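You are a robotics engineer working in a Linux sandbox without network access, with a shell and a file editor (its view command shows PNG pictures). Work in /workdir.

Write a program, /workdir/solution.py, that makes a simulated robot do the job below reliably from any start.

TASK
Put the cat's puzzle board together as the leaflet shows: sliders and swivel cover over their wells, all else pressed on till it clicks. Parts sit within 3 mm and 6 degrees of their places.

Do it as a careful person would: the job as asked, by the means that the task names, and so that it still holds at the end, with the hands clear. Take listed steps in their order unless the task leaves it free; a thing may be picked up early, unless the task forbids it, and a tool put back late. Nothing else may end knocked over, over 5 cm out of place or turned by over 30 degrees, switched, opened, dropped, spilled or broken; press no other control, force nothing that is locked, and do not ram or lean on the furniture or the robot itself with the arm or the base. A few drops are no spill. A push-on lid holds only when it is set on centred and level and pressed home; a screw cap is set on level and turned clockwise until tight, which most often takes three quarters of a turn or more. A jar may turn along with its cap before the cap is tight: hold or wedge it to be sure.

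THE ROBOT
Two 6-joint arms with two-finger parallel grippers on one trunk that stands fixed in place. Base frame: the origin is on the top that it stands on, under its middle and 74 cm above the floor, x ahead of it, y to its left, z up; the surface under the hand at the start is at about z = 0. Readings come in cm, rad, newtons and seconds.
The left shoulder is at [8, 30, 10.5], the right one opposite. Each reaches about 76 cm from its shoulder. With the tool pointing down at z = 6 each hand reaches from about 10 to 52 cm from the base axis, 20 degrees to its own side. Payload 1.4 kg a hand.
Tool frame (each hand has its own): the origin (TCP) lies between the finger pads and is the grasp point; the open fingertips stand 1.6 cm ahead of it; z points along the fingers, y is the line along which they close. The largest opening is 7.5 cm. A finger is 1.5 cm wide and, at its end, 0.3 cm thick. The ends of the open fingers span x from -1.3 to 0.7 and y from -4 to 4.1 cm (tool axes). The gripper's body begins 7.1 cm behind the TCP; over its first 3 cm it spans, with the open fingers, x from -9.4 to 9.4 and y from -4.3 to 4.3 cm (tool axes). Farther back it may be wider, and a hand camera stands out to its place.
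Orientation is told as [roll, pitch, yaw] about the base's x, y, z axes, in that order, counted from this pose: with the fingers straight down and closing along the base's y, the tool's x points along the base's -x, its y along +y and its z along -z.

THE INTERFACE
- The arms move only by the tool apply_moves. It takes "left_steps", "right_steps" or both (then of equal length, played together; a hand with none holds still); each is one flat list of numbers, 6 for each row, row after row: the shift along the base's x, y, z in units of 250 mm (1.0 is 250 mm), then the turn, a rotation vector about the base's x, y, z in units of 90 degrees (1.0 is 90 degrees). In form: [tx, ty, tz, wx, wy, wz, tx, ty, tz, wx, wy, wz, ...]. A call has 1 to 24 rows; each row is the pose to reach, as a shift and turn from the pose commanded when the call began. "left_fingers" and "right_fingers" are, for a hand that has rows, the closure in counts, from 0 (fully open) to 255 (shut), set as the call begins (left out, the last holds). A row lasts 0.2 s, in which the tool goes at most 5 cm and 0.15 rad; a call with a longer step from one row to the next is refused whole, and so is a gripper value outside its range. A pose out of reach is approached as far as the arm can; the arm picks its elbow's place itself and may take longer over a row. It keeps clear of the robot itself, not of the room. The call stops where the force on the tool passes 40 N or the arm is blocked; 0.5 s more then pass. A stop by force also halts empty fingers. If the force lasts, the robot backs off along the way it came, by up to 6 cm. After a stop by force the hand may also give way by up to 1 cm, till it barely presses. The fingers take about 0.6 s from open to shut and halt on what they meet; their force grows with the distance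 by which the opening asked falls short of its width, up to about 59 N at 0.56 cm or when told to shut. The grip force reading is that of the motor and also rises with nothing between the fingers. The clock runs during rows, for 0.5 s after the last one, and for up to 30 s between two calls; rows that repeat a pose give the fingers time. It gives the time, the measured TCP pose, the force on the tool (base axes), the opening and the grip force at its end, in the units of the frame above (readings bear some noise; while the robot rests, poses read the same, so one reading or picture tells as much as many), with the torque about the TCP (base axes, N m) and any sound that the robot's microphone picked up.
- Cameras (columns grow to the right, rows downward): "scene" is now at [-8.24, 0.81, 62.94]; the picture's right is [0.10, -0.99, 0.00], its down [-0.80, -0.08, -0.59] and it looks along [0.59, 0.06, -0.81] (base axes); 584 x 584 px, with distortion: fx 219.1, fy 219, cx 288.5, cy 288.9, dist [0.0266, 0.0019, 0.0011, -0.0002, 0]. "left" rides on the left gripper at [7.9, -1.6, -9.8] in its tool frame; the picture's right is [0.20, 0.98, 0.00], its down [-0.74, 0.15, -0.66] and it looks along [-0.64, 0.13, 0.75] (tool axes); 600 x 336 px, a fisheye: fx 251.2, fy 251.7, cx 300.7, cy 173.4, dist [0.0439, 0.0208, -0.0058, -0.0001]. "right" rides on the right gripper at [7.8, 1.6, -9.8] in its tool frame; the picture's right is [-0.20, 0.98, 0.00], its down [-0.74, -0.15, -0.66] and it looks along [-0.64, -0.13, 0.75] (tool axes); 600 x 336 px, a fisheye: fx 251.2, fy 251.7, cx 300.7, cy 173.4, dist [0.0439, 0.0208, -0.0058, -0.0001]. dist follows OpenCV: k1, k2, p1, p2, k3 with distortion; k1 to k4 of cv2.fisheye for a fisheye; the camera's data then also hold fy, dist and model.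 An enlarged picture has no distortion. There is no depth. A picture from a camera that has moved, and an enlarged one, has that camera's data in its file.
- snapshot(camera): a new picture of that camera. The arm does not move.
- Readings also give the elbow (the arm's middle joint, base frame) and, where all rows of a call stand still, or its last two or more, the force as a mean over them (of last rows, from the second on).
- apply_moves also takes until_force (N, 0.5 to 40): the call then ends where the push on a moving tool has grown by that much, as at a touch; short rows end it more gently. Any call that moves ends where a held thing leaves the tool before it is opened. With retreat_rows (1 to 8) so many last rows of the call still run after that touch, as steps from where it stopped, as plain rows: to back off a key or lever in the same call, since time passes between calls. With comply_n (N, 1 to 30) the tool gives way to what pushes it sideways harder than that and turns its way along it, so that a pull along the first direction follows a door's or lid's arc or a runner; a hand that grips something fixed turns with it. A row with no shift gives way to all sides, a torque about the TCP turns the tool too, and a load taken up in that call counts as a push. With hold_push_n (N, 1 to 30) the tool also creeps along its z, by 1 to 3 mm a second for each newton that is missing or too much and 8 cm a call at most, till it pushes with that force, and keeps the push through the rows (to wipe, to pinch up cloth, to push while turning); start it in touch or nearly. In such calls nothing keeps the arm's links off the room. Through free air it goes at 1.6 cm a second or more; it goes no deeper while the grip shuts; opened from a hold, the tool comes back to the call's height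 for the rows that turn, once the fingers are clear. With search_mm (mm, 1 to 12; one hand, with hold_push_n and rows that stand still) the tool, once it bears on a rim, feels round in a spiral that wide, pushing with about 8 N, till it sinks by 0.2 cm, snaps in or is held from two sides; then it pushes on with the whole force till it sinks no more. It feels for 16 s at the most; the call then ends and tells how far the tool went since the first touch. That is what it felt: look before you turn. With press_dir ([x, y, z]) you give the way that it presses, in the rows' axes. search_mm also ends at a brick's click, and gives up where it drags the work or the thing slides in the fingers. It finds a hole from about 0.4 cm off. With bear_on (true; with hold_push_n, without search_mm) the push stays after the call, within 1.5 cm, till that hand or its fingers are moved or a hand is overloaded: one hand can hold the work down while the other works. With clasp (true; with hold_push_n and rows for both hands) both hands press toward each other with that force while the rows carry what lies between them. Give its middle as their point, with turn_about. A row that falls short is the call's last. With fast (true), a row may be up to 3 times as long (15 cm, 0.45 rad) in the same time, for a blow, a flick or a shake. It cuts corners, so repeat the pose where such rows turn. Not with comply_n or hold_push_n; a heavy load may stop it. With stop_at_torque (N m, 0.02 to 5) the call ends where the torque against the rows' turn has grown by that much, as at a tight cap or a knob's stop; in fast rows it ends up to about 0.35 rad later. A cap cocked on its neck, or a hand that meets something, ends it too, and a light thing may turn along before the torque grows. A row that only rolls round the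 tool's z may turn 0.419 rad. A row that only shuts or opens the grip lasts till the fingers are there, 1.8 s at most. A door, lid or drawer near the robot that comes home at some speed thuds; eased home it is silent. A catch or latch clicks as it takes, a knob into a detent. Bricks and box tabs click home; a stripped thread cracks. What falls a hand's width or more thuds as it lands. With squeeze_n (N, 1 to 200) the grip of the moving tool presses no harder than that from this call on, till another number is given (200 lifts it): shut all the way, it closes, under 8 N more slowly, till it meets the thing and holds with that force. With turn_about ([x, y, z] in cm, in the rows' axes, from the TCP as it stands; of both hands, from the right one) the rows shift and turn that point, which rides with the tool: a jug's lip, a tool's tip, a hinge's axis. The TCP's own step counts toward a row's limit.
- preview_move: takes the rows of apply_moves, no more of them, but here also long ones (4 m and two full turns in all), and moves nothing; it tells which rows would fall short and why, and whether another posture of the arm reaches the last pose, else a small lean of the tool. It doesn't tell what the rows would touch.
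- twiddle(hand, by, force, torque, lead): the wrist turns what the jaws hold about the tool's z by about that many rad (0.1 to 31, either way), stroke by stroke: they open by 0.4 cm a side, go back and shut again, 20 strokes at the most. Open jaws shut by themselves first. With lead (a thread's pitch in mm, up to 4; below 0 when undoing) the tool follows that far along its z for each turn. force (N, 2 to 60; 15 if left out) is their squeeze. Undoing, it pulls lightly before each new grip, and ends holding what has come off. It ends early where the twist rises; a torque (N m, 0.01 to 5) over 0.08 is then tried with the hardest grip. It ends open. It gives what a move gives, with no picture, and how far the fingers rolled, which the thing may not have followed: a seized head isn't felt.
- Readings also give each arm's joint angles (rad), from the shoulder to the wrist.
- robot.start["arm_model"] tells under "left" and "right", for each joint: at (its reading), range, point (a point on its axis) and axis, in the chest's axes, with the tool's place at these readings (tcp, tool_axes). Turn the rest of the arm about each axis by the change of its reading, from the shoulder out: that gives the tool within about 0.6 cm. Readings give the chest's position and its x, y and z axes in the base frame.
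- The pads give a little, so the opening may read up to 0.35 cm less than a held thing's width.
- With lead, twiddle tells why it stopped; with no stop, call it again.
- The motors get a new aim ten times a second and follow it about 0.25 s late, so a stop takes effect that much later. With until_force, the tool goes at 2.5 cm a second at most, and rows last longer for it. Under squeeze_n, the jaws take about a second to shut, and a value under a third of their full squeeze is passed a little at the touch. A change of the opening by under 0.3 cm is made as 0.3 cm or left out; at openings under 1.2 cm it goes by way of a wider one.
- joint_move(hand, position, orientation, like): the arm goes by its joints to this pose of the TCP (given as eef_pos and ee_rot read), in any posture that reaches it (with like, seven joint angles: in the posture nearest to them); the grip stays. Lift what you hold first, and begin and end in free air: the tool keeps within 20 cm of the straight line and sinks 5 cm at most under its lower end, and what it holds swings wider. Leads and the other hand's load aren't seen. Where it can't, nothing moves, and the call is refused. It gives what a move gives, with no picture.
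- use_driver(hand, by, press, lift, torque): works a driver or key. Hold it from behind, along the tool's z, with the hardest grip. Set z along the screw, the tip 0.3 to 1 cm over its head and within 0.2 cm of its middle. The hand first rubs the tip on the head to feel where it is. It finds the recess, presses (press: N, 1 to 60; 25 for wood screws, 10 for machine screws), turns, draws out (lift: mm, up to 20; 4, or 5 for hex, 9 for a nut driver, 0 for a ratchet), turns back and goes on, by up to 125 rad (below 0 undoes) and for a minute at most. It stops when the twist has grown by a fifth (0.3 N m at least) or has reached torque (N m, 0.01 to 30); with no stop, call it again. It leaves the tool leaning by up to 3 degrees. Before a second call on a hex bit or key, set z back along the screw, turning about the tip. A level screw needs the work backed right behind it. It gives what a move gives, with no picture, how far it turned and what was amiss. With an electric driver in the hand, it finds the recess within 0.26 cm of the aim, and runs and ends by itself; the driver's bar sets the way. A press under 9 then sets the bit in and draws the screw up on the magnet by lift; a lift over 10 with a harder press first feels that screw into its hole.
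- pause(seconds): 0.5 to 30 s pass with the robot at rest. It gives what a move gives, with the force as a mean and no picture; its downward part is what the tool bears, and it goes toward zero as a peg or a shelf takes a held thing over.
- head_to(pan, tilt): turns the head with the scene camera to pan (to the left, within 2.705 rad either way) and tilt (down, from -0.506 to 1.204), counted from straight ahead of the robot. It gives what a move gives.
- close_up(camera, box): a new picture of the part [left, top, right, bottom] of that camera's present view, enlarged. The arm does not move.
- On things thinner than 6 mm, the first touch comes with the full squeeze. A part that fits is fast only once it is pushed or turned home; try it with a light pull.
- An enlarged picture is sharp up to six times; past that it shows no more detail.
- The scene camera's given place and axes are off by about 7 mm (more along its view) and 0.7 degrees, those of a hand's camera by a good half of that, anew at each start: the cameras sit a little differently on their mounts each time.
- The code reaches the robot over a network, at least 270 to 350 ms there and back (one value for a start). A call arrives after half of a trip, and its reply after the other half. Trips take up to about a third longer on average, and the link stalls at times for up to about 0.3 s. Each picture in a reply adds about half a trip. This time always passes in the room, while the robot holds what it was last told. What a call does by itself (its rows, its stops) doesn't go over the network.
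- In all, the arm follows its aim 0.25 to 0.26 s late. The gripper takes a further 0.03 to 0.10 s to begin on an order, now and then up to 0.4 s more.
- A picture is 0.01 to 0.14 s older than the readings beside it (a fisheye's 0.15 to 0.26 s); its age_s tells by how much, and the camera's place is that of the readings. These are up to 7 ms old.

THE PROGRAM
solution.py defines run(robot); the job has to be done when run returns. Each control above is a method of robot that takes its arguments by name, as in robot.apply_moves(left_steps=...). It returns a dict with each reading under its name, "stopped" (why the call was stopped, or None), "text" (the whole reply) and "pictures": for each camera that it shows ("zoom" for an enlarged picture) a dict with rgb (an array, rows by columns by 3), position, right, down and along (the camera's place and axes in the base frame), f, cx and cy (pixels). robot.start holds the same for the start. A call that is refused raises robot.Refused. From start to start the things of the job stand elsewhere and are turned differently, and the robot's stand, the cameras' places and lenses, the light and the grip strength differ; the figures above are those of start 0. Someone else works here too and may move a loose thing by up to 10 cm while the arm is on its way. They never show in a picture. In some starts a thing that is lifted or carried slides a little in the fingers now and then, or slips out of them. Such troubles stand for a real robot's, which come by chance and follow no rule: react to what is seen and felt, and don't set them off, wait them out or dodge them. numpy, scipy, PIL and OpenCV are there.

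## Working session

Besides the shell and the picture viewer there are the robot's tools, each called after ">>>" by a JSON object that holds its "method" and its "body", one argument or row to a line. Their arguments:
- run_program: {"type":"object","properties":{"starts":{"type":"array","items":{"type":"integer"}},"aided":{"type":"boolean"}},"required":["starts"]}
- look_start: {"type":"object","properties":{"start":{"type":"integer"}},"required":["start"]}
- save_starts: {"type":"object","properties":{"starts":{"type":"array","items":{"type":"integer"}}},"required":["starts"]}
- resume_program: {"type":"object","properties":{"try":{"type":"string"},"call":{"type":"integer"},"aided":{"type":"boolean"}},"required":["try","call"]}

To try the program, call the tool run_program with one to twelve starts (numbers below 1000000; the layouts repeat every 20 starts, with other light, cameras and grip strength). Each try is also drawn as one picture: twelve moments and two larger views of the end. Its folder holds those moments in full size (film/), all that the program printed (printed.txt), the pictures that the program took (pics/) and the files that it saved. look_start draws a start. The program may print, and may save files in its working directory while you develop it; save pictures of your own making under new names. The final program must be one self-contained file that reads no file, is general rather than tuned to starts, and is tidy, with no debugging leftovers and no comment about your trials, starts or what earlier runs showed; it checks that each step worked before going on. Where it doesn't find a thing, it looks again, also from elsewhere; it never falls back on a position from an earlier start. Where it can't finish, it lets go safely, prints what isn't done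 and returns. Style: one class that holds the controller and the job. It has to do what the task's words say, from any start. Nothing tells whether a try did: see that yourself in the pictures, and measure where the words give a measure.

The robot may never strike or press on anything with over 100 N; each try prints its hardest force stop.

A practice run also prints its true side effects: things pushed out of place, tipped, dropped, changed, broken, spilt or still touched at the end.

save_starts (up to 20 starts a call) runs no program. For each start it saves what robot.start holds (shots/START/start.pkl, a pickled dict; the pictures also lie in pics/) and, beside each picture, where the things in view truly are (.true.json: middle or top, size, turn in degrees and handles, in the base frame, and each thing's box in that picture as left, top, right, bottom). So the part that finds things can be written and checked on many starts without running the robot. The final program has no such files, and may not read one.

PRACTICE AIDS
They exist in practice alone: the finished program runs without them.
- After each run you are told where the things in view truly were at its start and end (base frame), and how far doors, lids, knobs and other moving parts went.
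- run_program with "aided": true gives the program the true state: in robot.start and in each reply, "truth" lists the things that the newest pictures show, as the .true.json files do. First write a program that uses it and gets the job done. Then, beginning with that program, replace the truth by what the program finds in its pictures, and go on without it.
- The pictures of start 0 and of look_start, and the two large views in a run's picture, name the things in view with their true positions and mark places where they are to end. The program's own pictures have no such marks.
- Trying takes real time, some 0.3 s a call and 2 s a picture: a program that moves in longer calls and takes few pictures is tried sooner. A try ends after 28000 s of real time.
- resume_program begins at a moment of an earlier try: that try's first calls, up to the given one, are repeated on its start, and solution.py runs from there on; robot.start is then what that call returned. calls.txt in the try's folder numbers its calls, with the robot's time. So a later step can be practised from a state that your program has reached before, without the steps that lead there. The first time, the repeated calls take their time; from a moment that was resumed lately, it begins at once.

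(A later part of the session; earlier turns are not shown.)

```bash
cd /workdir && cat src/c_vis.py src/d_arm.py
```

```text
# ---------------------------------------------------------------- pictures

# Typical white-balanced colours of the parts, from shaded to lit, and of what lies around them.
PALETTE = {
    "green": [(58, 94, 33), (98, 119, 63), (136, 186, 113), (149, 198, 123)],
    "teal": [(11, 40, 35), (48, 64, 49), (65, 136, 129), (104, 160, 151)],
    "blue": [(35, 37, 48), (82, 89, 118), (72, 107, 158), (112, 168, 245)],
    "purple": [(25, 10, 23), (73, 47, 63), (129, 92, 144), (156, 123, 160)],
    "red": [(135, 55, 39), (192, 87, 74), (171, 104, 78)],
    "orange": [(97, 31, 3), (136, 59, 17), (159, 86, 30), (227, 145, 68)],
    "yellow": [(87, 63, 17), (110, 74, 6), (161, 133, 35), (170, 148, 64), (279, 257, 145), (266, 250, 166)],
    "other": [(39, 28, 16), (50, 43, 35), (77, 72, 72), (33, 24, 11), (33, 24, 29), (72, 52, 31), (144, 111, 87),
              (180, 144, 120), (182, 144, 120), (196, 157, 132), (215, 175, 154), (226, 184, 160), (230, 183, 160),
              (248, 210, 189), (255, 210, 189), (301, 262, 241), (322, 290, 272)],
}
COLOURS = [colour for colour in PALETTE if colour != "other"]


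def tint(rgb):
    r, g, b = np.moveaxis(np.log(np.asarray(rgb, np.float32) + 8), -1, 0)
    return np.stack([9 * (r - g), 6 * (b - g), r + g + b], -1)


def colour_table():
    """For each colour, the chance that a pixel shows it, by the square roots of its values."""
    levels = np.arange(64) ** 2 / 15.5
    tints = tint(np.stack(np.meshgrid(levels, levels, levels, indexing="ij"), -1))
    near = np.array([np.logaddexp.reduce([-np.sum((tints - t) ** 2, -1) for t in tint(shades)])
                     for shades in PALETTE.values()])
    return dict(zip(PALETTE, np.exp(near - np.logaddexp.reduce(near))))


CHANCE = colour_table()


def chance(rgb, colour):
    cell = np.int32(np.sqrt(np.clip(rgb, 0, 255) * 15.5) + 0.5)
    return CHANCE[colour][cell[..., 0], cell[..., 1], cell[..., 2]]


def likeness(rgb, colour):
    """How strongly white-balanced pixels show a colour; about 1 on a thing of that colour."""
    r, g, b = np.moveaxis(np.asarray(rgb, np.float32) + 4, -1, 0)
    if colour == "white":
        return 1 - 2.5 * np.abs(np.log(r / b))
    if colour == "wood":
        return 1 + 12 * np.log(g / r ** 0.6 / b ** 0.4) + 1.5 * np.log(g / 180)
    if colour == "dark":
        return 0.8 * np.log(220 / (r + 2 * np.maximum(r - b, 0) + np.abs(g - r)))
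    if colour == "black":
        return 0.6 * np.log(220 / (np.maximum(r, g) + np.abs(r - b) + 8))
    gloom = np.clip((45 - np.maximum(np.maximum(r, g), b)) / 30, 0, 0.6)
    return np.maximum(chance(rgb, colour), gloom)


def view_of(picture, gain=1.0):
    """A picture, white-balanced by a gain, with its camera's lens and pose."""
    u, _, v = np.linalg.svd(np.column_stack([picture[axis] for axis in ("right", "down", "along")]))
    return Record(image=cv2.GaussianBlur(np.float32(picture["rgb"] * gain), (0, 0), 0.7),
                  T=pose(u @ v, picture["position"]), f=np.array([picture["f"], picture.get("fy", picture["f"])]),
                  centre=np.array([picture["cx"], picture["cy"]]), dist=picture.get("dist"), model=picture.get("model"))


def project(view, C):
    """Pixels of points given in the camera's frame."""
    if view.model == "fisheye":
        r = np.hypot(C[..., 0], C[..., 1]) + 1e-9
        t = np.arctan2(r, C[..., 2])
        xy = C[..., :2] * (t * np.polyval([*view.dist[::-1], 1], np.minimum(t, 1.6) ** 2) / r)[..., None]
    else:
        xy = C[..., :2] / np.maximum(C[..., 2:], 0.1)
        if view.model:
            k1, k2, p1, p2, k3 = view.dist
            x, y = xy[..., 0], xy[..., 1]
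            r = x * x + y * y
            gain = 1 + r * (k1 + r * (k2 + r * k3))
            xy = np.stack([x * gain + 2 * p1 * x * y + p2 * (r + 2 * x * x),
                           y * gain + 2 * p2 * x * y + p1 * (r + 2 * y * y)], -1)
    return xy * view.f + view.centre


def pixels(view, points):
    return project(view, apply(inv(view.T), points))


def sample(image, uv):
    flat = np.float32(uv).reshape(-1, 2)
    grid = np.resize(flat, (-(-len(flat) // 1024) or 1, 1024, 2))
    values = cv2.remap(image, grid, None, cv2.INTER_LINEAR, borderMode=cv2.BORDER_REPLICATE)
    return values.reshape(-1, *image.shape[2:])[:len(flat)].reshape(uv.shape[:-1] + image.shape[2:])


def in_sight(view, points, others, border=4):
    """Which points lie in the picture, with none of the others (solid, pose, margin) before them."""
    C = apply(inv(view.T), points)
    uv = project(view, C)
    ok = (uv > border).all(1) & (uv < np.array(view.image.shape[1::-1]) - 1 - border).all(1)
    ok &= C[:, 2] > 0.45 * np.linalg.norm(C, axis=1)
    for shape, T, margin in others:
        back = inv(T)
        ok[ok] = ~blocked(shape, (back @ view.T)[:3, 3], apply(back, points[ok]), margin)
    return ok


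def trace(view, shape, T, others, count):
    """The edges of a solid as the view shows them: pixels, normals and rates of change with the pose."""
    eye = (inv(T) @ view.T)[:3, 3]
    edge = contour(shape, eye, min(12 * shape.radius / count, 0.45))
    W = apply(T, edge.P)
    ok = in_sight(view, W, others)
    W, R = W[ok], T[:3, :3]
    uv = pixels(view, W)
    rate = np.stack([pixels(view, W + 0.01 * axis) - uv for axis in np.eye(3)], -1) / 0.01
    along = unit(np.einsum("nij,nj->ni", rate, edge.along[ok] @ R.T))
    out = np.einsum("nij,nj->ni", rate, edge.out[ok] @ R.T)
    normal = along[:, ::-1] * [1, -1]
    scale = np.sum(normal * out, 1)
    return Record(P=edge.P[ok], kind=edge.kind[ok], uv=uv, along=along, scale=np.abs(scale),
                  normal=normal * np.sign(scale)[:, None], share=ok.mean() if len(ok) else 0.0,
                  rate=np.concatenate([rate, np.cross((W - T[:3, 3])[:, None], rate)], -1),
                  source=[s[ok] for s in edge.source])


def find_edges(view, edge, colour, reach):
    """For each traced point, the offset along its normal (pixels) and the strength of the edge there."""
    steps = np.arange(-int(2 * reach.max()) - 8, int(2 * reach.max()) + 9) / 2
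    line = edge.uv[:, None] + steps[:, None] * edge.normal[:, None]
    sideways = np.linspace(-1, 1, 5) * np.clip(np.median(edge.scale) / 16, 1, 4.5)
    rgb = np.mean([sample(view.image, line + k * edge.along[:, None]) for k in sideways], 0)

    def beside(a, n):
        return np.roll(a, -n, 1), np.roll(a, n, 1)

    level = rgb.mean(2) + 12
    outer, inner = beside(rgb, 1)
    slope = np.linalg.norm(outer - inner, axis=2)
    sharp = np.maximum(slope - 0.6 * np.minimum(*beside(slope, 6)) - 0.4, 0) / level
    strength = np.tanh(4 * sharp)
    face = np.tanh(12 * np.maximum(sharp - np.median(slope) / level, 0))
    outer, inner = beside(likeness(rgb, colour), 4)
    rim = np.maximum(np.tanh(3 * (inner - outer)) * np.clip(3 * inner, 0, 1),
                     0.4 * np.clip(1.7 - 1.7 * np.maximum(outer, outer - inner + 0.3), 0, 1)) * np.tanh(12 * sharp)
    outer, inner = beside(level, 3)
    dark = strength * np.tanh(8 * (outer / inner - 1))
    ink = np.minimum(rgb[..., 0], rgb[..., 2])
    half = int(np.clip(0.2 * np.median(edge.scale), 3, 7))
    outer, inner = beside(ink, half)
    valley = outer + inner - 2 * ink
    ring = np.tanh(8 * (np.minimum(outer, inner) - ink) / level)
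    kind = edge.kind[:, None]
    peak = np.where(kind == RING, valley, slope)
    score = np.choose(kind, [rim, ring, face, dark, dark, -dark, strength])
    after, before = beside(peak, 1)
    score = score * ((peak >= after) & (peak >= before) & (np.abs(steps) <= reach[:, None]))
    best = np.arange(len(score)), np.argmax(score * np.exp(-0.7 * (steps / reach[:, None]) ** 2), 1)
    bend = np.minimum(before[best] - 2 * peak[best] + after[best], -1e-6)
    return steps[best[1]] + np.clip((before[best] - after[best]) / bend / 4, -0.3, 0.3), score[best]


def grain(view):
    """The view's sharp edges, as vectors at twice the angle of their normals."""
    level = cv2.GaussianBlur(np.log(view.image + 12), (0, 0), 1)
    slope = np.sum((cv2.Sobel(level, -1, 1, 0) + 1j * cv2.Sobel(level, -1, 0, 1)) ** 2, 2) / 64
    size = np.sqrt(np.abs(slope))
    field = slope / (size ** 2 + 1e-9) * np.tanh(120 * np.maximum(size - cv2.GaussianBlur(size, (0, 0), 2.5), 0))
    soft = 0.033 * view.f[0] / view.T[2, 3]
    return np.hypot(1, soft / 1.2) * cv2.GaussianBlur(np.float32(np.dstack([field.real, field.imag])), (0, 0), soft)


def align(view, shape, T, others, reach):
    """Shifts a solid across the view onto the picture's grain; gives how well they agree, and the pose."""
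    edge = trace(view, shape, T, others, 80)
    across = np.arange(-reach, reach + 0.01, 0.08)
    tries = np.stack(np.meshgrid(across, across), -1).reshape(-1, 2) @ view.T[:3, :2].T
    normal = (edge.normal @ [1, 1j]) ** 2
    found = sample(view.grain, edge.uv + np.einsum("nij,kj->kni", edge.rate[..., :3], tries))
    score = np.einsum("knj,nj->k", found, np.c_[normal.real, normal.imag]) / np.sqrt(60 * len(normal) + 1)
    return score.max() / np.sqrt(edge.share + 0.05), shift(tries[score.argmax()]) @ T


def rough_fit(view, shape, T, cov, others, rounds=5):
    """A random search, narrowed round by round, for the pose whose outline has the right colours."""
    rng = np.random.default_rng(0)
    like = np.clip(likeness(view.image, shape.colour), -0.5, 1)
    grey = np.log(view.image.mean(2) + 10)
    ink = np.log(view.image.max(2) + 10) - np.log(view.image.min(2) + 10)
    ink = np.clip(8 * (ink - cv2.blur(ink, (13, 13))), 0, 1) * (grey > 4.2)
    start, wide = T, np.linalg.inv(cov)
    for _ in range(rounds):
        edge = trace(view, shape, T, others, 90)
        use = edge.kind <= HOLE
        if use.sum() < 8:
            break
        kind, normal = edge.kind[use], edge.normal[use]
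        tries = rng.multivariate_normal(np.zeros(6), cov, 700)
        slide = np.einsum("nij,kj->kni", edge.rate[use], tries)
        gap = np.clip(0.5 * slide.std(0).mean(), 1.5, np.clip(0.5 * np.median(edge.scale), 2, 30))
        uv = edge.uv[use] + slide
        score = np.zeros(uv.shape[:2])
        for which, image, gain in ((RIM, like, 2), (HOLE, -grey, 4)):
            soft, k = cv2.GaussianBlur(image, (0, 0), gap / 2), kind == which
            score[:, k] = np.tanh(gain * (sample(soft, uv[:, k] - gap * normal[k])
                                          - sample(soft, uv[:, k] + gap * normal[k])))
        score[:, kind == RING] = 4 * sample(cv2.GaussianBlur(ink, (0, 0), gap / 2), uv[:, kind == RING])
        off = tries + twist_to(start, T)
        total = score.mean(1) - 0.004 * np.einsum("ki,ij,kj->k", off, wide, off)
        best = tries[np.argsort(-total)[:35]]
        T, cov = moved(T, best.mean(0)), 1.3 * np.cov(best.T) + 0.03 * cov
    return T


def fit(view, shape, prior, cov, others=(), start=None, reach=0.4, count=200):
    """Fits a solid's pose to the view's edges, given a prior pose and its covariance.

    The result holds the pose T, its covariance, the part of its edges that is in sight (share)
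    and the part of these that the picture bears out (match).
    """
    T = prior if start is None else start
    held = np.linalg.inv(cov)
    result = Record(T=T, cov=cov, match=0.0, share=0.0)
    for stage, narrow in enumerate((1, 0.7, 0.45, 0.3, 0.2, 0.12, 0.12)):
        edge = trace(view, shape, T, others, count)
        firm = edge.kind <= HOLE
        if firm.sum() < 8:
            return result
        window = np.clip(reach * narrow * edge.scale, 2.0, 45)
        window[~firm] = np.minimum(window, np.maximum(1.5, 0.1 * edge.scale))[~firm]
        offset, strength = find_edges(view, edge, shape.colour, window)
        weight = strength * (strength > 0.15) * np.where(firm, 1, 0.5 * (stage > 1))
        noise = np.hypot(0.3, 0.012 * edge.scale)
        weight *= min(1, 10 * shape.radius / firm.sum()) / noise ** 2
        J = np.einsum("ni,nij->nj", edge.normal, edge.rate)
        off, step = twist_to(prior, T), np.zeros(6)
        for _ in range(6):
            miss = offset - J @ step
            w = weight / (1 + (miss / np.maximum(1.5 * noise, 0.25 * window)) ** 2) ** 2
            info = J.T @ (J * w[:, None])
            step = np.linalg.solve(info + held, J.T @ (w * offset) - held @ off)
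        T = moved(T, step)
        good = (np.abs(offset - J @ step) < 3 * noise) * np.clip(strength / 0.3, 0, 1)
        result = Record(T=T, cov=np.linalg.inv(info + held), share=edge.share, match=good[firm].mean())
        result.dbg = (edge.uv, firm, good, strength)  #D
    return result




# ---------------------------------------------------------------- arms

def build_of(start, hand):
    """An arm's measures. Its joints are counted as: turn, three bends, side tilt, roll."""
    model = start["arm_model"][hand]
    used = [k for k, axis in enumerate(model["axis"]) if any(axis)]
    at, limits, axes = (np.array(model[key])[used] for key in ("at", "range", "axis"))
    points = np.array(model["point"])[used] + start["chest position"]
    upper, fore = np.diff(points[1:4], axis=0)
    along = np.linalg.lstsq(np.c_[axes[4], -axes[5]], points[5] - points[4], rcond=None)[0]
    wrist = points[4] + along[0] * axes[4]
    side = -np.sign(axes[0, 2])
    limits = (limits - np.array([0, 0, 0, 0, np.pi / 2, 0])[:, None]) * np.array([-side, 1, 1, 1, side, side])[:, None]
    return Record(foot=points[0] * [1, 1, 0], limits=np.sort(limits, 1), side=side,
                  shoulder=(np.linalg.norm((points[1] - points[0])[:2]), points[1, 2]),
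                  upper=np.linalg.norm(upper), fore=np.linalg.norm(fore), drop=np.linalg.norm(wrist - points[3]),
                  crook=angle(upper, fore) - at[2],
                  tool=np.array(model["tool_axes"]) @ (np.add(model["tcp"], start["chest position"]) - wrist))


def skeleton(build, q):
    """The shoulder, the elbow, the forearm's end and the wrist."""
    bends = np.stack([q[..., 1], q[..., 1] + q[..., 2] + build.crook, q[..., 1:4].sum(-1)], -1)
    links = np.stack([np.sin(bends), 0 * bends, np.cos(bends)], -1) * [[build.upper], [build.fore], [build.drop]]
    flat = np.cumsum(np.insert(links, 0, [build.shoulder[0], 0, build.shoulder[1]], -2), -2)
    return build.foot + flat @ np.swapaxes(about(Z, q[..., 0]), -1, -2)


def forward(build, q):
    R = about(Z, q[..., 0]) @ about(Y, q[..., 1:4].sum(-1) - np.pi) @ about(X, q[..., 4]) @ about(Z, q[..., 5]) @ DOWN
    return pose(R, skeleton(build, q)[..., 3, :] + R @ build.tool)


def inverse(build, T):
    """The joint angles for tool poses; out of reach, the elbow's angle falls under its range."""
    wrist = T[..., :3, 3] - T[..., :3, :3] @ build.tool - build.foot
    yaw = np.arctan2(wrist[..., 1], wrist[..., 0])
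    R = about(Z, -yaw) @ T[..., :3, :3] @ DOWN
    pitch = np.arctan2(R[..., 0, 2], R[..., 2, 2])
    r = np.hypot(wrist[..., 0], wrist[..., 1]) + build.drop * np.sin(pitch) - build.shoulder[0]
    z = wrist[..., 2] + build.drop * np.cos(pitch) - build.shoulder[1]
    a, b = build.upper, build.fore
    bend = np.arccos(np.clip((r * r + z * z - a * a - b * b) / (2 * a * b), -1, 1))
    lean = np.arctan2(r, z) - np.arctan2(b * np.sin(bend), a + b * np.cos(bend))
    elbow = np.where(bend > 0, bend - build.crook, -1)
    return np.stack([yaw, lean, elbow, np.pi + pitch - lean - elbow, np.arcsin(np.clip(-R[..., 1, 2], -1, 1)),
                     np.arctan2(R[..., 1, 0], R[..., 1, 1])], -1)


def flawed(build, errors, q):
    """The tool's true pose, given the errors of the arm's foot (6) and of its joints' zeros (6)."""
    return footing(build, errors) @ forward(build, q + errors[6:12])


def footing(build, errors):
    return moved(shift(build.foot), errors[:6]) @ shift(-build.foot)


def links(build, q):
    """Rough solids (shape, pose, margin) round an arm, for what it hides."""
    joints = np.vstack([build.foot, skeleton(build, q)])
    return [(solid([lathe([(4.3, -3), (4.3, np.linalg.norm(b - a) + 3)], n=8)]), pose(swing(Z, b - a), a), 0.5)
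            for a, b in zip(joints, joints[1:])]
```

```bash
cd /workdir && cat src/e_find.py
```

```text
# ---------------------------------------------------------------- searching a picture

CELL, CORNER, CELLS = 0.125, np.array([2.0, -68.0]), (1088, 544)


def grid(xs, ys, z, step):
    x, y = np.meshgrid(np.arange(*xs, step), np.arange(*ys, step), indexing="ij")
    return np.stack([x, y, np.full(x.shape, z)], -1)


def overhead(view, others, z):
    """The view thrown on a level plane (rows run along x), and where that plane is in sight."""
    plane = grid(*np.c_[CORNER, CORNER + np.multiply(CELLS[::-1], CELL)], z, 4 * CELL) + [1.5 * CELL, 1.5 * CELL, 0]
    clear = in_sight(view, plane.reshape(-1, 3), others).reshape(plane.shape[:2])
    rgb = cv2.remap(view.image, cv2.resize(np.float32(pixels(view, plane)), CELLS), None, cv2.INTER_LINEAR)
    return Record(view=view, z=z, rgb=rgb, clear=cv2.resize(np.float32(clear), CELLS) > 0.9)


def sweep(top, colour, corners, xs, ys, yaws):
    """The level pose, within these bounds, at which the lines through the corners best bound a colour.

    The corners go round the thing anticlockwise. Gives the pose and a score of up to 1.
    """
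    half = int(np.abs(corners).max() * 1.3 / CELL)
    first = np.int32((np.array([xs[0], ys[0]]) - CORNER) / CELL) - half
    size = np.int32(np.ptp([xs, ys], axis=1) / CELL) + 2 * half + 1
    like = cv2.GaussianBlur(window(likeness(top.rgb, colour), first, size), (0, 0), 1)
    clear = cv2.erode(window(top.clear, first, size), np.ones((7, 7)))
    best = (None, -np.inf)
    for R in about(Z, yaws):
        score, ends = 0, np.array(corners) @ R[:2, :2].T / CELL
        for a, b in zip(ends, ends[1:]):
            out = np.int32(np.round(2.4 * unit(b - a)[::-1] * [1, -1]))
            step = np.tanh(3 * (np.roll(like, out, (0, 1)) - np.roll(like, -out, (0, 1)))) * clear
            line = cv2.line(np.zeros((2 * half + 1,) * 2, np.float32), *(np.int32(p[::-1] + half) for p in (a, b)), 1)
            score = score + cv2.matchTemplate(step, line, cv2.TM_CCORR)
        value = score.max() / np.linalg.norm(np.diff(ends, axis=0), axis=1).sum()
        if value > best[1]:
            cell = np.unravel_index(score.argmax(), score.shape)
            best = pose(R, [*(CORNER + (first + half + cell) * CELL), top.z]), value
    return best


def outline(half_x, half_y):
    return oblong(-half_x, half_x, -half_y, half_y, 0)[[0, 1, 2, 3, 0], :2]


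def patches(view, others):
    """An overhead view at the parts' height, with a mask for each of their colours."""
    top = overhead(view, others, 1.5)
    top.clear[:, :40] = top.clear[:, -40:] = top.clear[-32:] = False
    top.lit = top.rgb.max(2) > 0.35 * np.median(top.rgb[top.clear])
    top.masks = {colour: np.zeros(top.clear.shape, bool) for colour in COLOURS}
    for colour, mask in top.masks.items():
        mask[top.clear] = chance(top.rgb[top.clear], colour) > 0.4
    return top


def dark_spots(top):
    """A mask of the small spots that are much darker than what lies round them."""
    dark = cv2.GaussianBlur(np.where(top.clear, likeness(top.rgb, "black"), 1), (0, 0), 1)
    dark = cv2.morphologyEx(dark, cv2.MORPH_OPEN, np.ones((7, 7)))
    spots = cv2.morphologyEx(dark, cv2.MORPH_TOPHAT, np.ones((25, 25))) * cv2.erode(np.uint8(top.clear), np.ones((5, 5)))
    return spots > np.maximum(0.4 * cv2.dilate(spots, np.ones((21, 21))), 0.16)


def silhouette(top, shape, T):
    """The solid's shadow on the overhead plane, as a mask and the cell of its first corner."""
    eye = top.view.T[:3, 3]
    rays = apply(T, shape.points) - eye
    cells = ((eye + rays * (top.z - eye[2]) / np.minimum(rays[:, 2:], -1))[:, :2] - CORNER) / CELL
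    first = np.floor(cells.min(0)).astype(int) - 5
    mask = np.zeros(np.ceil(cells.max(0)).astype(int) + 6 - first, np.uint8)
    for span in shape.pieces:
        cv2.fillConvexPoly(mask, cv2.convexHull(np.int32(4 * (cells[span] - first)[:, ::-1])), 1, shift=2)
    return mask, first


def window(image, first, size):
    """A part of an image, with zeros where it passes the border."""
    return cv2.warpAffine(np.float32(image), np.float32([[1, 0, -first[1]], [0, 1, -first[0]]]),
                          (int(size[1]), int(size[0])), flags=cv2.INTER_NEAREST)


def stamp(top, shape, T):
    """Takes the solid's shadow out of further searches."""
    mask, first = silhouette(top, shape, T)
    top.clear &= window(cv2.dilate(mask, np.ones((5, 5))), -first, top.clear.shape) == 0


def take_patch(top, colour):
    """The most likely unexplained patch of a colour: its middle, its width and its mask; or None."""
    mask = cv2.morphologyEx(np.uint8(top.masks[colour] & top.clear), cv2.MORPH_OPEN, np.ones((5, 5)))
    _, labels, stats, middles = cv2.connectedComponentsWithStats(mask)
    area, width = stats[:, cv2.CC_STAT_AREA] * CELL ** 2, stats[:, 2:4].max(1) * CELL
    for k in np.argsort(np.abs(np.log(area / 5)) + np.log(width ** 2 / area) if colour == "black" else -area):
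        if k and 1.2 < area[k] < 200:
            return CORNER + middles[k, ::-1] * CELL, width[k], labels == k


def evidence(top, colour, place, reach):
    """Round a place: where a colour shows, where lit ground shows, and the cell of the first corner."""
    first = np.int32((place - CORNER - reach) / CELL)
    masks = top.masks[colour], top.lit & ~np.any(list(top.masks.values()), 0)
    return *(window(mask & top.clear, first, [2 * reach / CELL] * 2) for mask in masks), first


def shadow_match(top, seen, shape, T):
    """How well a solid's shadow matches the evidence at each level shift, and the first of these shifts in cells."""
    own, bare, first = seen
    mask, corner = silhouette(top, shape, T)
    if max(mask.shape) >= len(own):
        return np.zeros((1, 1)), np.zeros(2)
    band = np.float32(cv2.dilate(mask, np.ones((7, 7))) - mask)
    return (cv2.matchTemplate(own - bare, np.float32(mask), cv2.TM_CCORR)
            - 0.7 * cv2.matchTemplate(own, band, cv2.TM_CCORR)) / mask.sum(), first - corner


def guesses(top, seen, kind, place):
    """Poses of a part near a place whose shadows match the evidence nearly best, the best first."""
    found = []
    for R in kind.rests:
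        level = abs(R[2, 2]) > 0.99
        span = (360 / kind.order if kind.order else 1) if level else 360
        for turned in about(Z, np.arange(0, span, 15) * DEG) @ R:
            T = pose(turned, np.r_[place, top.z] - turned @ kind.shape.middle)
            score, first = shadow_match(top, seen, kind.shape, T)
            cell = first + np.unravel_index(score.argmax(), score.shape)
            found.append((score.max() + 0.05 * level, shift(np.r_[cell * CELL, 0]) @ T))
    least = max(0.3, max(score for score, _ in found) - 0.2)
    return [T for score, T in sorted(found, key=lambda f: -f[0]) if score > least]


def apart(kind, A, B):
    """The angle between two poses of a part, leaving out turns that make no difference to it."""
    if not kind.order:
        return angle(A[:3, 2], B[:3, 2])
    return np.linalg.norm(twist_to(A, B @ kind.turns)[:, 3:], axis=1).min()


def nearest_twin(kind, T, like):
    """Of the poses in which a part looks and fits as it does at T, the one turned most like another."""
    if not kind.order:
        return pose(swing(like[:3, 2], T[:3, 2]) @ like[:3, :3], T[:3, 3])
    twins = T @ kind.turns
    return twins[np.linalg.norm(twist_to(like, twins)[:, 3:], axis=1).argmin()]


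def middle_of(shape, T):
    return apply(T, [shape.middle])[0]


def gap(points, solids, limit=3.0):
    """The points' distances from the table and from the solids (shape, pose), up to a limit."""
    far = np.minimum(points[..., 2], limit)
    for shape, T in solids:
        near = np.linalg.norm(points - middle_of(shape, T), axis=-1) < shape.radius + limit
        far[near] = np.minimum(far[near], distance(shape, apply(inv(T), points[near]), limit))
    return far


def settle(kind, T, way, ground):
    """T, slid along a downward direction to where the part first rests on the ground."""
    points = apply(T, kind.skin)
    slides = np.outer(np.arange(3.0, -0.05, -0.08) - points[:, 2].min(), way / way[2])
    sunk = gap(points + slides[:, None], ground, 0.1).min(1) < 0.02
    return shift(slides[sunk.argmax()]) @ T


def distinct(kind, ranked, most):
    """The first few of these poses that are turned differently."""
    kept = []
    for T in ranked:
        if len(kept) < most and all(apart(kind, T, other) > 25 * DEG for other in kept):
            kept.append(T)
    return kept


def triangulate(kind, T, sights):
    """A part's pose from several sights (view, what hides it there), starting from its pose in the first.

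    Each camera's place is unsure by its view's slack. The result is the fit in the first sight, with the
    joint pose, and with a score for how well all the sights agree with that pose.
    """
    prior, shape = spread([0.5, 0.5, 0.25], 5), kind.shape
    info, pull, fits = np.linalg.inv(prior), np.zeros(6), []
    for view, others in sights:
        start = align(view, shape, T, others, 0.64)[1] if fits else T
        fits.append(fit(view, shape, T, prior, others, start, 0.25, 130))
        if fits[-1].match > 0.6 or len(fits) == 1:
            sure = np.linalg.inv(fits[-1].cov)
            own = sure - np.linalg.inv(prior)
            fade = np.linalg.inv(np.eye(6) + own @ spread(view.slack, 1))
            info, pull = info + fade @ own, pull + fade @ sure @ twist_to(T, fits[-1].T)
    part, cov = fits[0], np.linalg.inv(info)
    part.T, part.cov, part.kind, part.sights = moved(T, cov @ pull), cov, kind, sights
    part.at = middle_of(shape, part.T)
    agreed = [align(view, shape, part.T, others, 0.16 + 0.8 * view.slack)[0] + 0.5 * found.match
              for (view, others), found in zip(sights, fits)]
    part.score = np.average(agreed, weights=[(f.share + 0.01) * np.sqrt(view.f[0] / view.T[2, 3])
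                                             for (view, _), f in zip(sights, fits)]) / 1.5
    part.checks = [round(float(c), 2) for c in agreed]  #D
    return part


def recognise(top, kind, place, size, others, ground, known):
    """The best fit of a part to the patch of its colour at a place, or None.

    A known part at that place gives a further guess, and its earlier sights help to judge the guesses.
    The fit's lead tells how far it beats those that are turned differently.
    """
    view, shape, eye = top.view, kind.shape, top.view.T[:3, 3]
    seen = evidence(top, shape.colour, place, size / 2 + 2.5 * shape.radius + 1)
    ray = unit(np.r_[place, top.z] - eye)
    known = [old for old in known if old.kind is kind and np.linalg.norm(np.cross(old.at - eye, ray)) < size / 2 + 1]

    def resting(T):
        return settle(kind, T, middle_of(shape, T) - eye, ground)

    starts, fits = distinct(kind, guesses(top, seen, kind, place), 6), []
    if shape.colour == "black" and starts:
        # A dark patch tells too little of how the part is turned, so every turn is tried on the edges.
        at = middle_of(shape, resting(starts[0]))
        turns = [R @ about(Y, tilt * DEG) for tilt, step in ((0, 360), (180, 360), (90, 6), (45, 15), (135, 15))
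                 for R in about(Z, np.arange(0, 360, step) * DEG)]
        ranked = sorted((align(view, shape, pose(R, at - R @ shape.middle), others, 0.64) for R in turns), key=lambda f: -f[0])
        starts = distinct(kind, [T for _, T in ranked], 6)
    else:
        for reach in (0.8, 0.5):
            starts = [fit(view, shape, resting(T), spread([0.5, 0.5, 0.3], 12), others, None, reach, 130).T for T in starts]
    for T in map(resting, starts + [align(view, shape, old.T, others, 0.64)[1] for old in known]):
        earlier = [sight for old in known if np.linalg.norm(old.at - middle_of(shape, T)) < 1.8 for sight in old.sights]
        part = triangulate(kind, T, [(view, list(others))] + earlier[:2])
        score, first = shadow_match(top, seen, shape, part.T)
        up = part.T[2, :3]
        tilts = [angle(up, R[2]) if kind.order == 1 else abs(angle(up, Z) - angle(R[2], Z)) for R in kind.rests]
        part.shadow = window(cv2.dilate(np.float32(score), np.ones((5, 5))), -first, (1, 1))[0, 0]
        part.score += 0.2 * part.shadow - 0.06 * min(tilts) + 0.02 * (np.argmin(tilts) == 0)
        fits.append(part)
    best = max((part for part in fits if part.match > 0.4), key=lambda part: part.score, default=None)
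    if best:
        best.lead = best.score - max((part.score for part in fits if np.linalg.norm(part.at - best.at) < 2
                                      and apart(kind, part.T, best.T) > 20 * DEG), default=0)
        best.all = [(p.T, p.score, p.checks, p.shadow) for p in fits]  #D
    return best


def find_parts(view, kinds, others, ground, known):
    """The parts of these kinds that the view shows, each as a fit with its kind and a score."""
    top, others, parts = patches(view, others), list(others), []
    view.grain = grain(view)
    for at in WELLS:
        stamp(top, WELL, ground[0][1] @ shift([*at, 0]))
    for colour in COLOURS + ["black"]:
        rivals = [kind for kind in kinds if kind.shape.colour == colour]
        if rivals and colour == "black":
            top.masks = {colour: dark_spots(top)}
        for _ in range(7 if rivals else 0):
            patch = take_patch(top, colour)
            if patch is None:
                break
            fits = [recognise(top, kind, *patch[:2], others, ground, known) for kind in rivals]
            best = max((part for part in fits if part and part.score > 0.55), key=lambda part: part.score, default=None)
            if best:
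                parts.append(best)
                stamp(top, best.kind.shape, best.T)
                others.append((best.kind.shape, best.T, 0.15))
            else:
                top.masks[colour] &= ~patch[2]
    return parts
```

```bash
cd /workdir && sed -n 1,400p src/f_job.py
```

```text
# ---------------------------------------------------------------- the controller and the job

ROW_UNITS = np.array([25, 25, 25, 90 * DEG, 90 * DEG, 90 * DEG])
PARKED, TUCKED = np.array([1.8, 0.05, 1.55, 1.42, 0, 0]), np.array([0, 0.1, 1.4, 1.2, 0, 0])
# The spread of an arm's errors: its foot's pose, its joints' zeros, its camera's pose on the hand.
ERRORS = np.r_[0.7, 0.7, 0.5, 0.012, 0.012, 0.015, np.full(6, 0.025), np.full(3, 0.35), np.full(3, 0.007)]
HOVER, PLAY, TRIES = 4.5, 1.5, 12


class PuzzleJob:
    """Finds the parts, turns them upright where need be, and seats them on the base."""

    def __init__(self, robot):
        self.robot, self.steps, self.loose = robot, leaflet_steps(), []
        self.base = self.leaflet = self.scene = None
        self.boards, self.gains, self.arms, self.misses, self.clicked = [], {}, [], [], False
        for hand in ("left", "right"):
            self.arms.append(Record(hand=hand, build=build_of(robot.start, hand), errors=np.zeros(18), held=None,
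                                    cov=np.diag(ERRORS ** 2), parked=False, calibrated=False))
        self.note(robot.start)
        for arm in self.arms:
            arm.lens = view_of(robot.start["pictures"][arm.hand])
            arm.mount = inv(forward(arm.build, arm.q)) @ arm.lens.T
            arm.bulk = np.vstack([skin(PALM, 2.4), arm.mount[:3, 3] + [1.3, 0, -1.5] + box(*[-1.5, 1.5] * 3),
                                  np.linspace([1.5, 0, -10], arm.mount[:3, 3] + [0, 0, -2], 4)])
        self.finger = skin(finger_shape(0), 1.3)

    # ---- moving

    def note(self, reply):
        for arm in self.arms:
            R = Rotation.from_euler("xyz", reply[arm.hand + "_ee_rot"]).as_matrix() @ DOWN
            arm.q = inverse(arm.build, pose(R, reply[arm.hand + "_eef_pos"]))
            arm.opening = reply[arm.hand + "_gripper_width"]
        return reply

    def listen(self, reply):
        heard = " ".join(line for line in reply["text"].splitlines() if line.startswith("heard"))
        self.clicked |= "snap" in heard or "click" in heard
        return reply

    def tool(self, arm, errors=None):
        return flawed(arm.build, arm.errors if errors is None else errors, arm.q)

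    def joints(self, arm, tools):
        return inverse(arm.build, inv(footing(arm.build, arm.errors)) @ tools) - arm.errors[6:12]

    def send(self, arm, rows, opening=None, **options):
        """Plays rows (twists from where the hand is), and sets the fingers' opening as they begin."""
        if opening is not None:
            options[arm.hand + "_fingers"] = int(np.clip(255 * (1 - opening / 7.5), 0, 255))
        options[arm.hand + "_steps"] = (np.asarray(rows) / ROW_UNITS).ravel().tolist()
        arm.parked = False
        reply = self.note(self.listen(self.robot.apply_moves(**options)))
        if arm.held and arm.opening < arm.held.width - 0.6:
            name, arm.held = arm.held.kind.name, None
            raise RuntimeError(f"the {name} slipped out")
        return reply

    def follow(self, arm, path, opening=None):
        """Goes through joint angles, a row each; being stopped on the way is a setback."""
        path = np.vstack([path, path[-1]])
        for chunk in np.array_split(path, -(-len(path) // 22)):
            rows = twist_to(forward(arm.build, arm.q), forward(arm.build, chunk))
            steps = np.linalg.norm(np.diff(rows, axis=0, prepend=0).reshape(-1, 2, 3), axis=2)
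            reply = self.send(arm, rows, opening, fast=bool((steps > [4.9, 0.148]).any()))
            if reply["stopped"]:
                raise RuntimeError(f"the {arm.hand} arm was stopped: {reply['stopped']}")

    def line(self, arm, T, pace=1.2, aim_first=False, **options):
        """Takes the tool straight to a pose, at a pace in cm a row; with aim_first, all but its height early."""
        twist = twist_to(forward(arm.build, arm.q), forward(arm.build, self.joints(arm, T)))
        count = int(min(max(np.linalg.norm(twist[:3]) / pace, np.linalg.norm(twist[3:]) / 0.08), 20)) + 1
        rows = np.outer(np.r_[np.arange(1, count + 1) / count, 1], twist)
        if aim_first and np.linalg.norm(twist[3:]) < 0.1 and np.linalg.norm(twist[:2]) < 1:
            rows[:, [0, 1, 3, 4, 5]] = twist[[0, 1, 3, 4, 5]]
            rows = np.vstack([rows[0] * [1, 1, 0.4, 1, 1, 1], rows])
        return self.send(arm, rows, **options)

    def grip(self, arm, opening):
        self.send(arm, np.zeros((1, 6)), opening)

    def rise(self, arm, height):
        """Lifts the hand, straight up as far as the joints allow, else by the shoulder."""
        T = shift(height * Z) @ self.tool(arm)
        if self.leeway(arm, self.joints(arm, T)) < 0:
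            T = flawed(arm.build, arm.errors, self.raised(arm, arm.q, height))
        self.line(arm, T)

    def raised(self, arm, q, height):
        reach = np.linalg.norm((forward(arm.build, q)[:3, 3] - arm.build.foot)[:2])
        return q - [0, min(height / reach, 0.5), 0, 0, 0, 0]

    def spaced(self, arm, corners):
        """Joint angles along the lines through the corners, a row apart and easing at each corner."""
        path, pace = [], np.array([3.0, 0.12] if arm.held else [4.2, 0.13])
        for a, b in zip(corners, corners[1:]):
            tools = forward(arm.build, np.linspace(a, b, 9))
            rate = np.linalg.norm(twist_to(tools[:-1], tools[1:]).reshape(-1, 2, 3), axis=2) / pace
            count = int(8 * rate.max()) + 1
            marks = np.cumsum(np.r_[0.4, np.ones(count), 0.4])
            path.append(a + np.outer(marks / marks[-1], b - a))
        return np.vstack(path)

    def travel(self, arm, goal, opening=None):
        """Goes to joint angles, with the other arm out of the way."""
        self.park(self.arms[arm is self.arms[0]])
        self.route(arm, goal, opening)

    def route(self, arm, goal, opening):
        """Goes to joint angles by the first of several routes that keeps clear, else by the clearest."""
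        points = self.hand_points(arm, max(arm.opening, opening or 0))
        if arm.held:
            points = np.vstack([points, apply(arm.held.T, arm.held.kind.skin[::3])])
        ends, solids, routes = np.array([arm.q, goal]), self.fixtures(arm) + self.solids(self.loose), []
        tucked = [q * [1, 0, 0, 0, 0, 1] + TUCKED for q in ends]
        for height, detour in ((0, []), (4, []), (9, []), (7, tucked)):
            lifted = [self.raised(arm, q, height) for q in ends]
            path = self.spaced(arm, [arm.q, lifted[0], *detour, lifted[1], goal] if height else ends)
            room = gap(apply(flawed(arm.build, arm.errors, path), points), solids).min(1)
            from_end = np.minimum(np.arange(len(path)), np.arange(len(path))[::-1])
            routes.append(((room - np.minimum(0.6 + 0.5 * from_end, 2.2)).min(), path))
            if routes[-1][0] > 0:
                break
        log("travel", arm.hand, [round(r[0], 1) for r in routes], len(path))  #D
        self.follow(arm, max(routes, key=lambda route: route[0])[1], opening)

    def park(self, arm):
        if not arm.parked:
            self.route(arm, PARKED * [arm.build.side, 1, 1, 1, 1, 1], 7.5)
            arm.parked = True

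    # ---- what is in the way

    def solids(self, parts):
        return [(part.kind.shape, part.T) for part in parts]

    def seated(self):
        return [(step.kind.shape, self.base @ step.end) for step in self.steps if step.done]

    def ground(self):
        return [] if self.base is None else [(BASE, self.base)] + [(BOARD, T) for T in self.boards]

    def fixtures(self, arm):
        posts = [(POST, shift(p)) for p in [np.zeros(3)] + [other.build.foot for other in self.arms]]
        return posts + self.ground() + self.seated() + ([] if self.leaflet is None else [(LEAFLET, self.leaflet)])

    def hand_points(self, arm, opening):
        return np.vstack([self.finger + np.outer(np.sign(self.finger[:, 1] + 1e-9), [0, opening / 2, 0]),
                          self.finger[self.finger[:, 1] == 0] - [0, opening / 2, 0], arm.bulk])

    def leeway(self, arm, q):
        """How far joint angles are from the joints' limits, and the elbow from being straight."""
        low, high = arm.build.limits.T
        return np.minimum(np.minimum(q - low, high - q).min(-1), (q[..., 2] - 0.5) / 3)

    def effort(self, arm, tools, opening, loose, hover=HOVER, margin=0.25):
        """How awkward tool poses are (inf: not possible), and the poses, raised till the fingertips are clear."""
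        shape, tools = tools.shape[:-2], tools.reshape(-1, 4, 4).copy()
        lean = np.arccos(np.clip(-tools[:, 2, 2], -1, 1))
        cost = np.where(lean < 66 * DEG, (lean / (45 * DEG)) ** 2, np.inf)
        for height in (hover, 0):
            k = np.flatnonzero(cost < np.inf)
            if len(k):
                q = self.joints(arm, shift(height * Z) @ tools[k])
                room = self.leeway(arm, q)
                cost[k] += np.where(room > 0.015, 15 * np.minimum(room - 0.15, 0) ** 2 + 0.04 * q[:, 5] ** 2, np.inf)
        k = np.flatnonzero(cost < np.inf)
        if len(k):
            points, fixtures = self.hand_points(arm, opening), self.fixtures(arm)
            wanted = margin + np.minimum(0.06 * (1.6 - points[:, 2]), 0.55)
            lift = np.clip(margin - gap(apply(tools[k], points[points[:, 2] > 1.5]), fixtures, 1).min(1), 0, 0.7)
            tools[k, 2, 3] += lift
            cloud = apply(tools[k], points)
            lack = (wanted - gap(cloud, fixtures, margin + 1)).max(1)
            crowding = np.maximum(wanted + 0.15 - gap(cloud + [0, 0, 50], [(s, shift(50 * Z) @ T) for s, T in loose],
                                                      margin + 1), 0).max(1)
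            cost[k] += np.where(lack > 0.12, np.inf, 0.5 * lift + np.maximum(lack + 0.4, 0) + 6 * crowding)
        return cost.reshape(shape), tools.reshape(shape + (4, 4))

    # ---- seeing

    def picture(self, camera, lens=None, points=None):
        """A view from a camera; given its whole view (lens) and points, an enlarged view of these."""
        if lens is None:
            picture = self.listen(self.robot.snapshot(camera=camera))["pictures"][camera]
        else:
            size, uv = np.array(lens.image.shape[1::-1]), pixels(lens, points)
            low, high = np.clip(uv.min(0), 0, size), np.clip(uv.max(0), 0, size)
            half = np.clip((high - low).max() / 2, 45, size.min() / 2)
            centre = np.clip((low + high) / 2, half, size - half)
            frame = [int(edge) for edge in np.r_[centre - half, centre + half]]
            picture = self.listen(self.robot.close_up(camera=camera, box=frame))["pictures"]["zoom"]
        return Record(pic=DEV.pic, **vars(view_of(picture, self.gains.get(camera, 1.0))))  #D
        return view_of(picture, self.gains.get(camera, 1.0))

    def balance(self, camera, view, base):
        """Takes the camera's white balance from the base's top."""
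        points = apply(base, grid((-15, 15), (-3, 4), 0, 1).reshape(-1, 3))
        white = np.median(sample(view.image, pixels(view, points[in_sight(view, points, ())])), 0)
        view.image *= white.mean() / white
        self.gains[camera] = self.gains.get(camera, 1.0) * white.mean() / white

    def eye(self, arm, errors=None):
        errors = arm.errors if errors is None else errors
        return self.tool(arm, errors) @ arm.mount @ moved(np.eye(4), errors[12:])

    def hand_view(self, arm, point=None, radius=0.0):
        """A view from the hand's camera, whole or enlarged round a point."""
        arm.lens.T = self.eye(arm)
        if point is None:
            view = self.picture(arm.hand)
        else:
            view = self.picture(arm.hand, arm.lens, point + circle(radius, n=8) @ arm.lens.T[:3, :3].T)
        arm.q = inverse(arm.build, view.T @ inv(arm.mount))
        view.T, view.slack = self.eye(arm), 0.1
        return view

    def in_front(self, arm):
        """What the hand's camera has before it: the fingers, the palm and what they hold."""
        tool = self.tool(arm)
        held = [(arm.held.kind.shape, tool @ arm.held.T, 0.35)] if arm.held else []
        return [(finger_shape(arm.opening), tool, 0.12), (PALM, tool, 0.2)] + held

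    def locate(self, arm, view, shape, T, cov, others, carried=False, rough=False, least=0.6):
        """Fits a thing in a hand's view, and learns from the surprise how the arm errs."""
        def appears(errors):
            place = self.tool(arm, errors) @ inv(self.tool(arm)) @ T if carried else T
            return view.T @ inv(self.eye(arm, errors)) @ place

        J = np.column_stack([twist_to(T, appears(arm.errors + step)) for step in 1e-4 * np.eye(18)]) / 1e-4
        cov = cov + J @ (arm.cov + np.diag(np.r_[np.zeros(6), np.full(6, 0.003), np.zeros(6)] ** 2)) @ J.T
        found = fit(view, shape, T, cov, others, count=260)
        if rough or found.match < 0.8:
            second = fit(view, shape, T, cov, others, rough_fit(view, shape, T, cov, others), 0.6, 260)
            found = max(found, fit(view, shape, T, cov, others, second.T, 0.4, 260), key=lambda f: f.match)
        found.ok = found.match > least
        keep(view, [(shape, found.T)], others, (shape.colour, T, cov, found, arm.q, arm.hand, carried))  #D
        log("locate", arm.hand, shape.colour, "match %.2f share %.2f" % (found.match, found.share), "surprise", tw(T, found.T))  #D
        if found.match > 0.8:
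            stiff, link = np.linalg.inv(cov), arm.cov @ J.T
            arm.errors = arm.errors + link @ stiff @ twist_to(T, found.T)
            arm.cov = arm.cov - link @ (stiff - stiff @ found.cov @ stiff) @ link.T + np.diag((0.004 * ERRORS) ** 2)
            found.T, view.T = self.eye(arm) @ inv(view.T) @ found.T, self.eye(arm)
        return found

    def base_seen(self, arm, view, hiding=(), rough=False):
        """The base's pose as the hand sees it from where it is."""
        others = self.in_front(arm) + [(*s, 0.25) for s in self.seated() + self.solids(self.loose) + list(hiding)]
        found = self.locate(arm, view, BASE, self.base, spread([0.04, 0.04, 0.01], [0.03, 0.03, 0.1]), others,
                            rough=rough, least=0.8 if rough else 0.6)
        if not found.ok:
            raise RuntimeError("the base isn't seen where it was")
        return found.T

    def look_at(self, arm, point, heading=0.0):
        """Brings the hand's camera over a point, if it can, with its wrist turned near a heading."""
        toward = np.arctan2(*(point - arm.build.foot)[1::-1])
        spins = np.arange(-90, 91, 30) * DEG
        R = (about(Z, toward) @ about(Y, np.arange(-60, 11, 10) * DEG))[:, None] @ about(Z, spins) @ DOWN
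        tools = pose(R, point - R @ [0.5, 0, 10.5])
        cost, tools = self.effort(arm, tools, 6.0, self.solids(self.loose), 0, 2.0)
        cost += (spins - heading) ** 2
        if cost.min() < np.inf:
            self.travel(arm, self.joints(arm, tools.reshape(-1, 4, 4)[cost.argmin()]), 6.0)
        return cost.min() < np.inf

    def calibrate(self, arm):
        """Learns the arm's errors from views of the base, and its camera's place from the fingers."""
        if arm.calibrated:
            return
        good = 0
        for u, v, heading in ((5, 0, 0), (9, 2, 1.2), (2, -3, -1.2), (11, -4, 0), (0, 0, 0.6), (7, 3, -0.6)):
            if good == 3 or not self.look_at(arm, apply(self.base, [[-u * arm.build.side, v, 0]])[0], heading):
                continue
            view = self.hand_view(arm)
            if arm.hand not in self.gains:
                self.balance(arm.hand, view, self.base)
            for _ in range(2 - good):
                self.locate(arm, view, finger_shape(arm.opening, False), self.tool(arm), spread(0.03, 0.1),
                            [(solid([box(-9, 2, -9, 9, -8, -3.6)]), self.tool(arm), 0)], True, True, 0.5)
            try:
                self.balance(arm.hand, view, self.base_seen(arm, view, rough=True))
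                good += 1
            except RuntimeError:
                continue
        log("errors", arm.hand, (arm.errors / ERRORS).round(1))  #D
        if good < 2:
            raise RuntimeError(f"the {arm.hand} hand doesn't find the base")
        arm.calibrated = True

    def scene_view(self, ys, xs=(8, 60)):
        view = self.picture("scene", self.scene.lens, box(*xs, *ys, 0, 5))
        view.T, view.slack = self.scene.fix @ view.T, 0.5
        return view

    def find_base(self):
        """Parks the arms and finds the base from the head's camera; at first sight it shows how that camera errs.

        Gives an enlarged view of the base, and the solids with which the arms hide things.
        """
        for arm in self.arms:
            self.park(arm)
        hidden = [part for arm in self.arms for part in links(arm.build, arm.q) + self.in_front(arm)]
        lens = self.picture("scene")
        first, fix = self.scene is None, np.eye(4) if self.scene is None else self.scene.fix
        lens.T = fix @ lens.T
        self.scene = Record(lens=lens, fix=fix)
        T, _ = sweep(overhead(lens, hidden, BASE_TOP), "white", outline(17, 11.8), (18, 50), (-24, 24),
                     np.arange(-120, -59, 3) * DEG)
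        if first:
            self.balance("scene", lens, T)
        view = self.scene_view(T[1, 3] + np.array([-22, 22]), T[0, 3] + np.array([-16, 16]))
        cov = spread(1.0, [1, 1, 3]) if first else spread([0.6, 0.6, 0.02], [0.05, 0.05, 3])
        others = hidden + [(shape, T @ inv(self.base) @ S, 0.5) for shape, S in self.seated()]
        found = fit(view, BASE, T, cov, others, rough_fit(view, BASE, T, cov, others), 0.6)
        found = fit(view, BASE, T, cov, others, found.T, 0.2)
        log("base", "match %.2f" % found.match, None if first else tw(self.base, found.T))  #D
        if found.match < 0.6:
            if first:
                self.scene, self.gains = None, {}
                self.robot.head_to(pan=0.2 * np.sin(self.steps[0].tries), tilt=0.95)
            raise RuntimeError("the base isn't found")
        self.base = pose(about(Z, np.arctan2(found.T[1, 0], found.T[0, 0])), [*found.T[:2, 3], BASE_TOP])
        if first:
            self.scene.fix = self.base @ inv(found.T)
            lens.T, view.T = self.scene.fix @ lens.T, self.scene.fix @ view.T
        return view, hidden

    def survey(self):
        """Looks over the table from the head's camera."""
        middle, hidden = self.find_base()
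        (x, y), others = self.base[:2, 3], hidden + [(BASE, self.base, 0.6)]
        self.leaflet = shift(-0.5 * X) @ sweep(overhead(self.scene.lens, others, 0), "white", [(0, 21), (0, -21)],
                                               (x + 11, 68), (y - 20, y + 20), np.arange(-12, 13, 1.5) * DEG)[0]
        sides = [self.scene_view(sorted([y + 12 * side, 62 * side])) for side in (1, -1)]
        others.append((LEAFLET, self.leaflet, 0.5))
        self.boards = [sweep(overhead(view, others, BOARD_TOP), "wood", outline(12, 10), (20, 50),
                             sorted([y + 24 * side, y + 45 * side]), np.arange(-9, 10) * DEG)[0]
                       for view, side in zip(sides, (1, -1))]
        for view in [middle] + sides:
            self.scan(view, hidden)

    def scan(self, view, hidden):
        """Brings the list of loose parts up to date with what a view shows."""
        needed = [step.kind for step in self.steps if not step.done]
        kinds = list({kind.name: kind for kind in needed}.values())
        others = hidden + [(LEAFLET, self.leaflet, 0.3)] + [(*s, 0.4) for s in self.seated()]
        parts = [old for old in self.loose if in_sight(view, apply(old.T, old.kind.skin), others).mean() < 0.8]
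        fresh = find_parts(view, kinds, others, self.ground(), self.loose)
        keep(view, self.solids(fresh), others, ("scan", [k.name for k in kinds], self.ground()))  #D
        log("scan", *[f"\n    {p.kind.name} {middle_of(p.kind.shape, p.T).round(1)} tilt {angle(p.T[:3, 2], Z) / DEG:.0f} m{p.match:.2f} sh{p.share:.2f} sc{p.score:.2f} ld{p.lead:.2f} {p.checks} {versus(self, p)}" for p in fresh])  #D
        for part in parts + fresh:
            part.trust = part.score * (0.5 + 0.5 * part.share) - 0.25 * self.missed(part.kind, part.at)
        self.loose = []
        for part in sorted(parts + fresh, key=lambda p: -p.trust):
            same = [other for other in self.loose if other.kind is part.kind]
            if len(same) < sum(kind is part.kind for kind in needed) \
                    and all(np.linalg.norm(other.at - part.at) > 1.5 for other in same):
                self.loose.append(part)

    def of_kind(self, kind, near):
        return sorted((part for part in self.loose if part.kind is kind), key=lambda p: np.linalg.norm(p.at - near))

    def missed(self, kind, point):
        """How often a close look at a point has failed to lead to a part of a kind."""
        return sum(other is kind and np.linalg.norm(at - point) < 2 for other, at in self.misses)

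    def visit(self, point, heading=0.0):
        """Brings the nearest hand's camera that can get there over a point; gives its arm."""
        for arm in sorted(self.arms, key=lambda arm: np.linalg.norm(point - arm.build.foot) + 10 * arm.parked):
            self.calibrate(arm)
            if self.look_at(arm, point, heading):
                return arm
        raise RuntimeError("a place is out of the hands' sight")

    def inspect(self, kind, point):
        """The part of a kind near a point, as a hand's camera shows it from two or three sides; or None."""
        self.misses.append((kind, point))
        for look, heading in enumerate(np.roll([1.05, -1.05, 0], 1 - self.missed(kind, point))):
            arm = self.visit(point, heading)
            for radius in (kind.shape.radius + 5, 0):
                self.scan(self.hand_view(arm, point if radius else None, radius), self.in_front(arm))
                near = [part for part in self.of_kind(kind, point) if np.linalg.norm(part.at - point) < 3]
                if near:
                    break
            else:
                return None
            point = near[0].at
            if look and near[0].lead > 0.07:
                break
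        self.misses.pop()
        return near[0]

    def search(self, kind):
        """Looks for a part that isn't on the list: from the head, then from the hands."""
        self.survey()
        for side in (1, -1):
```

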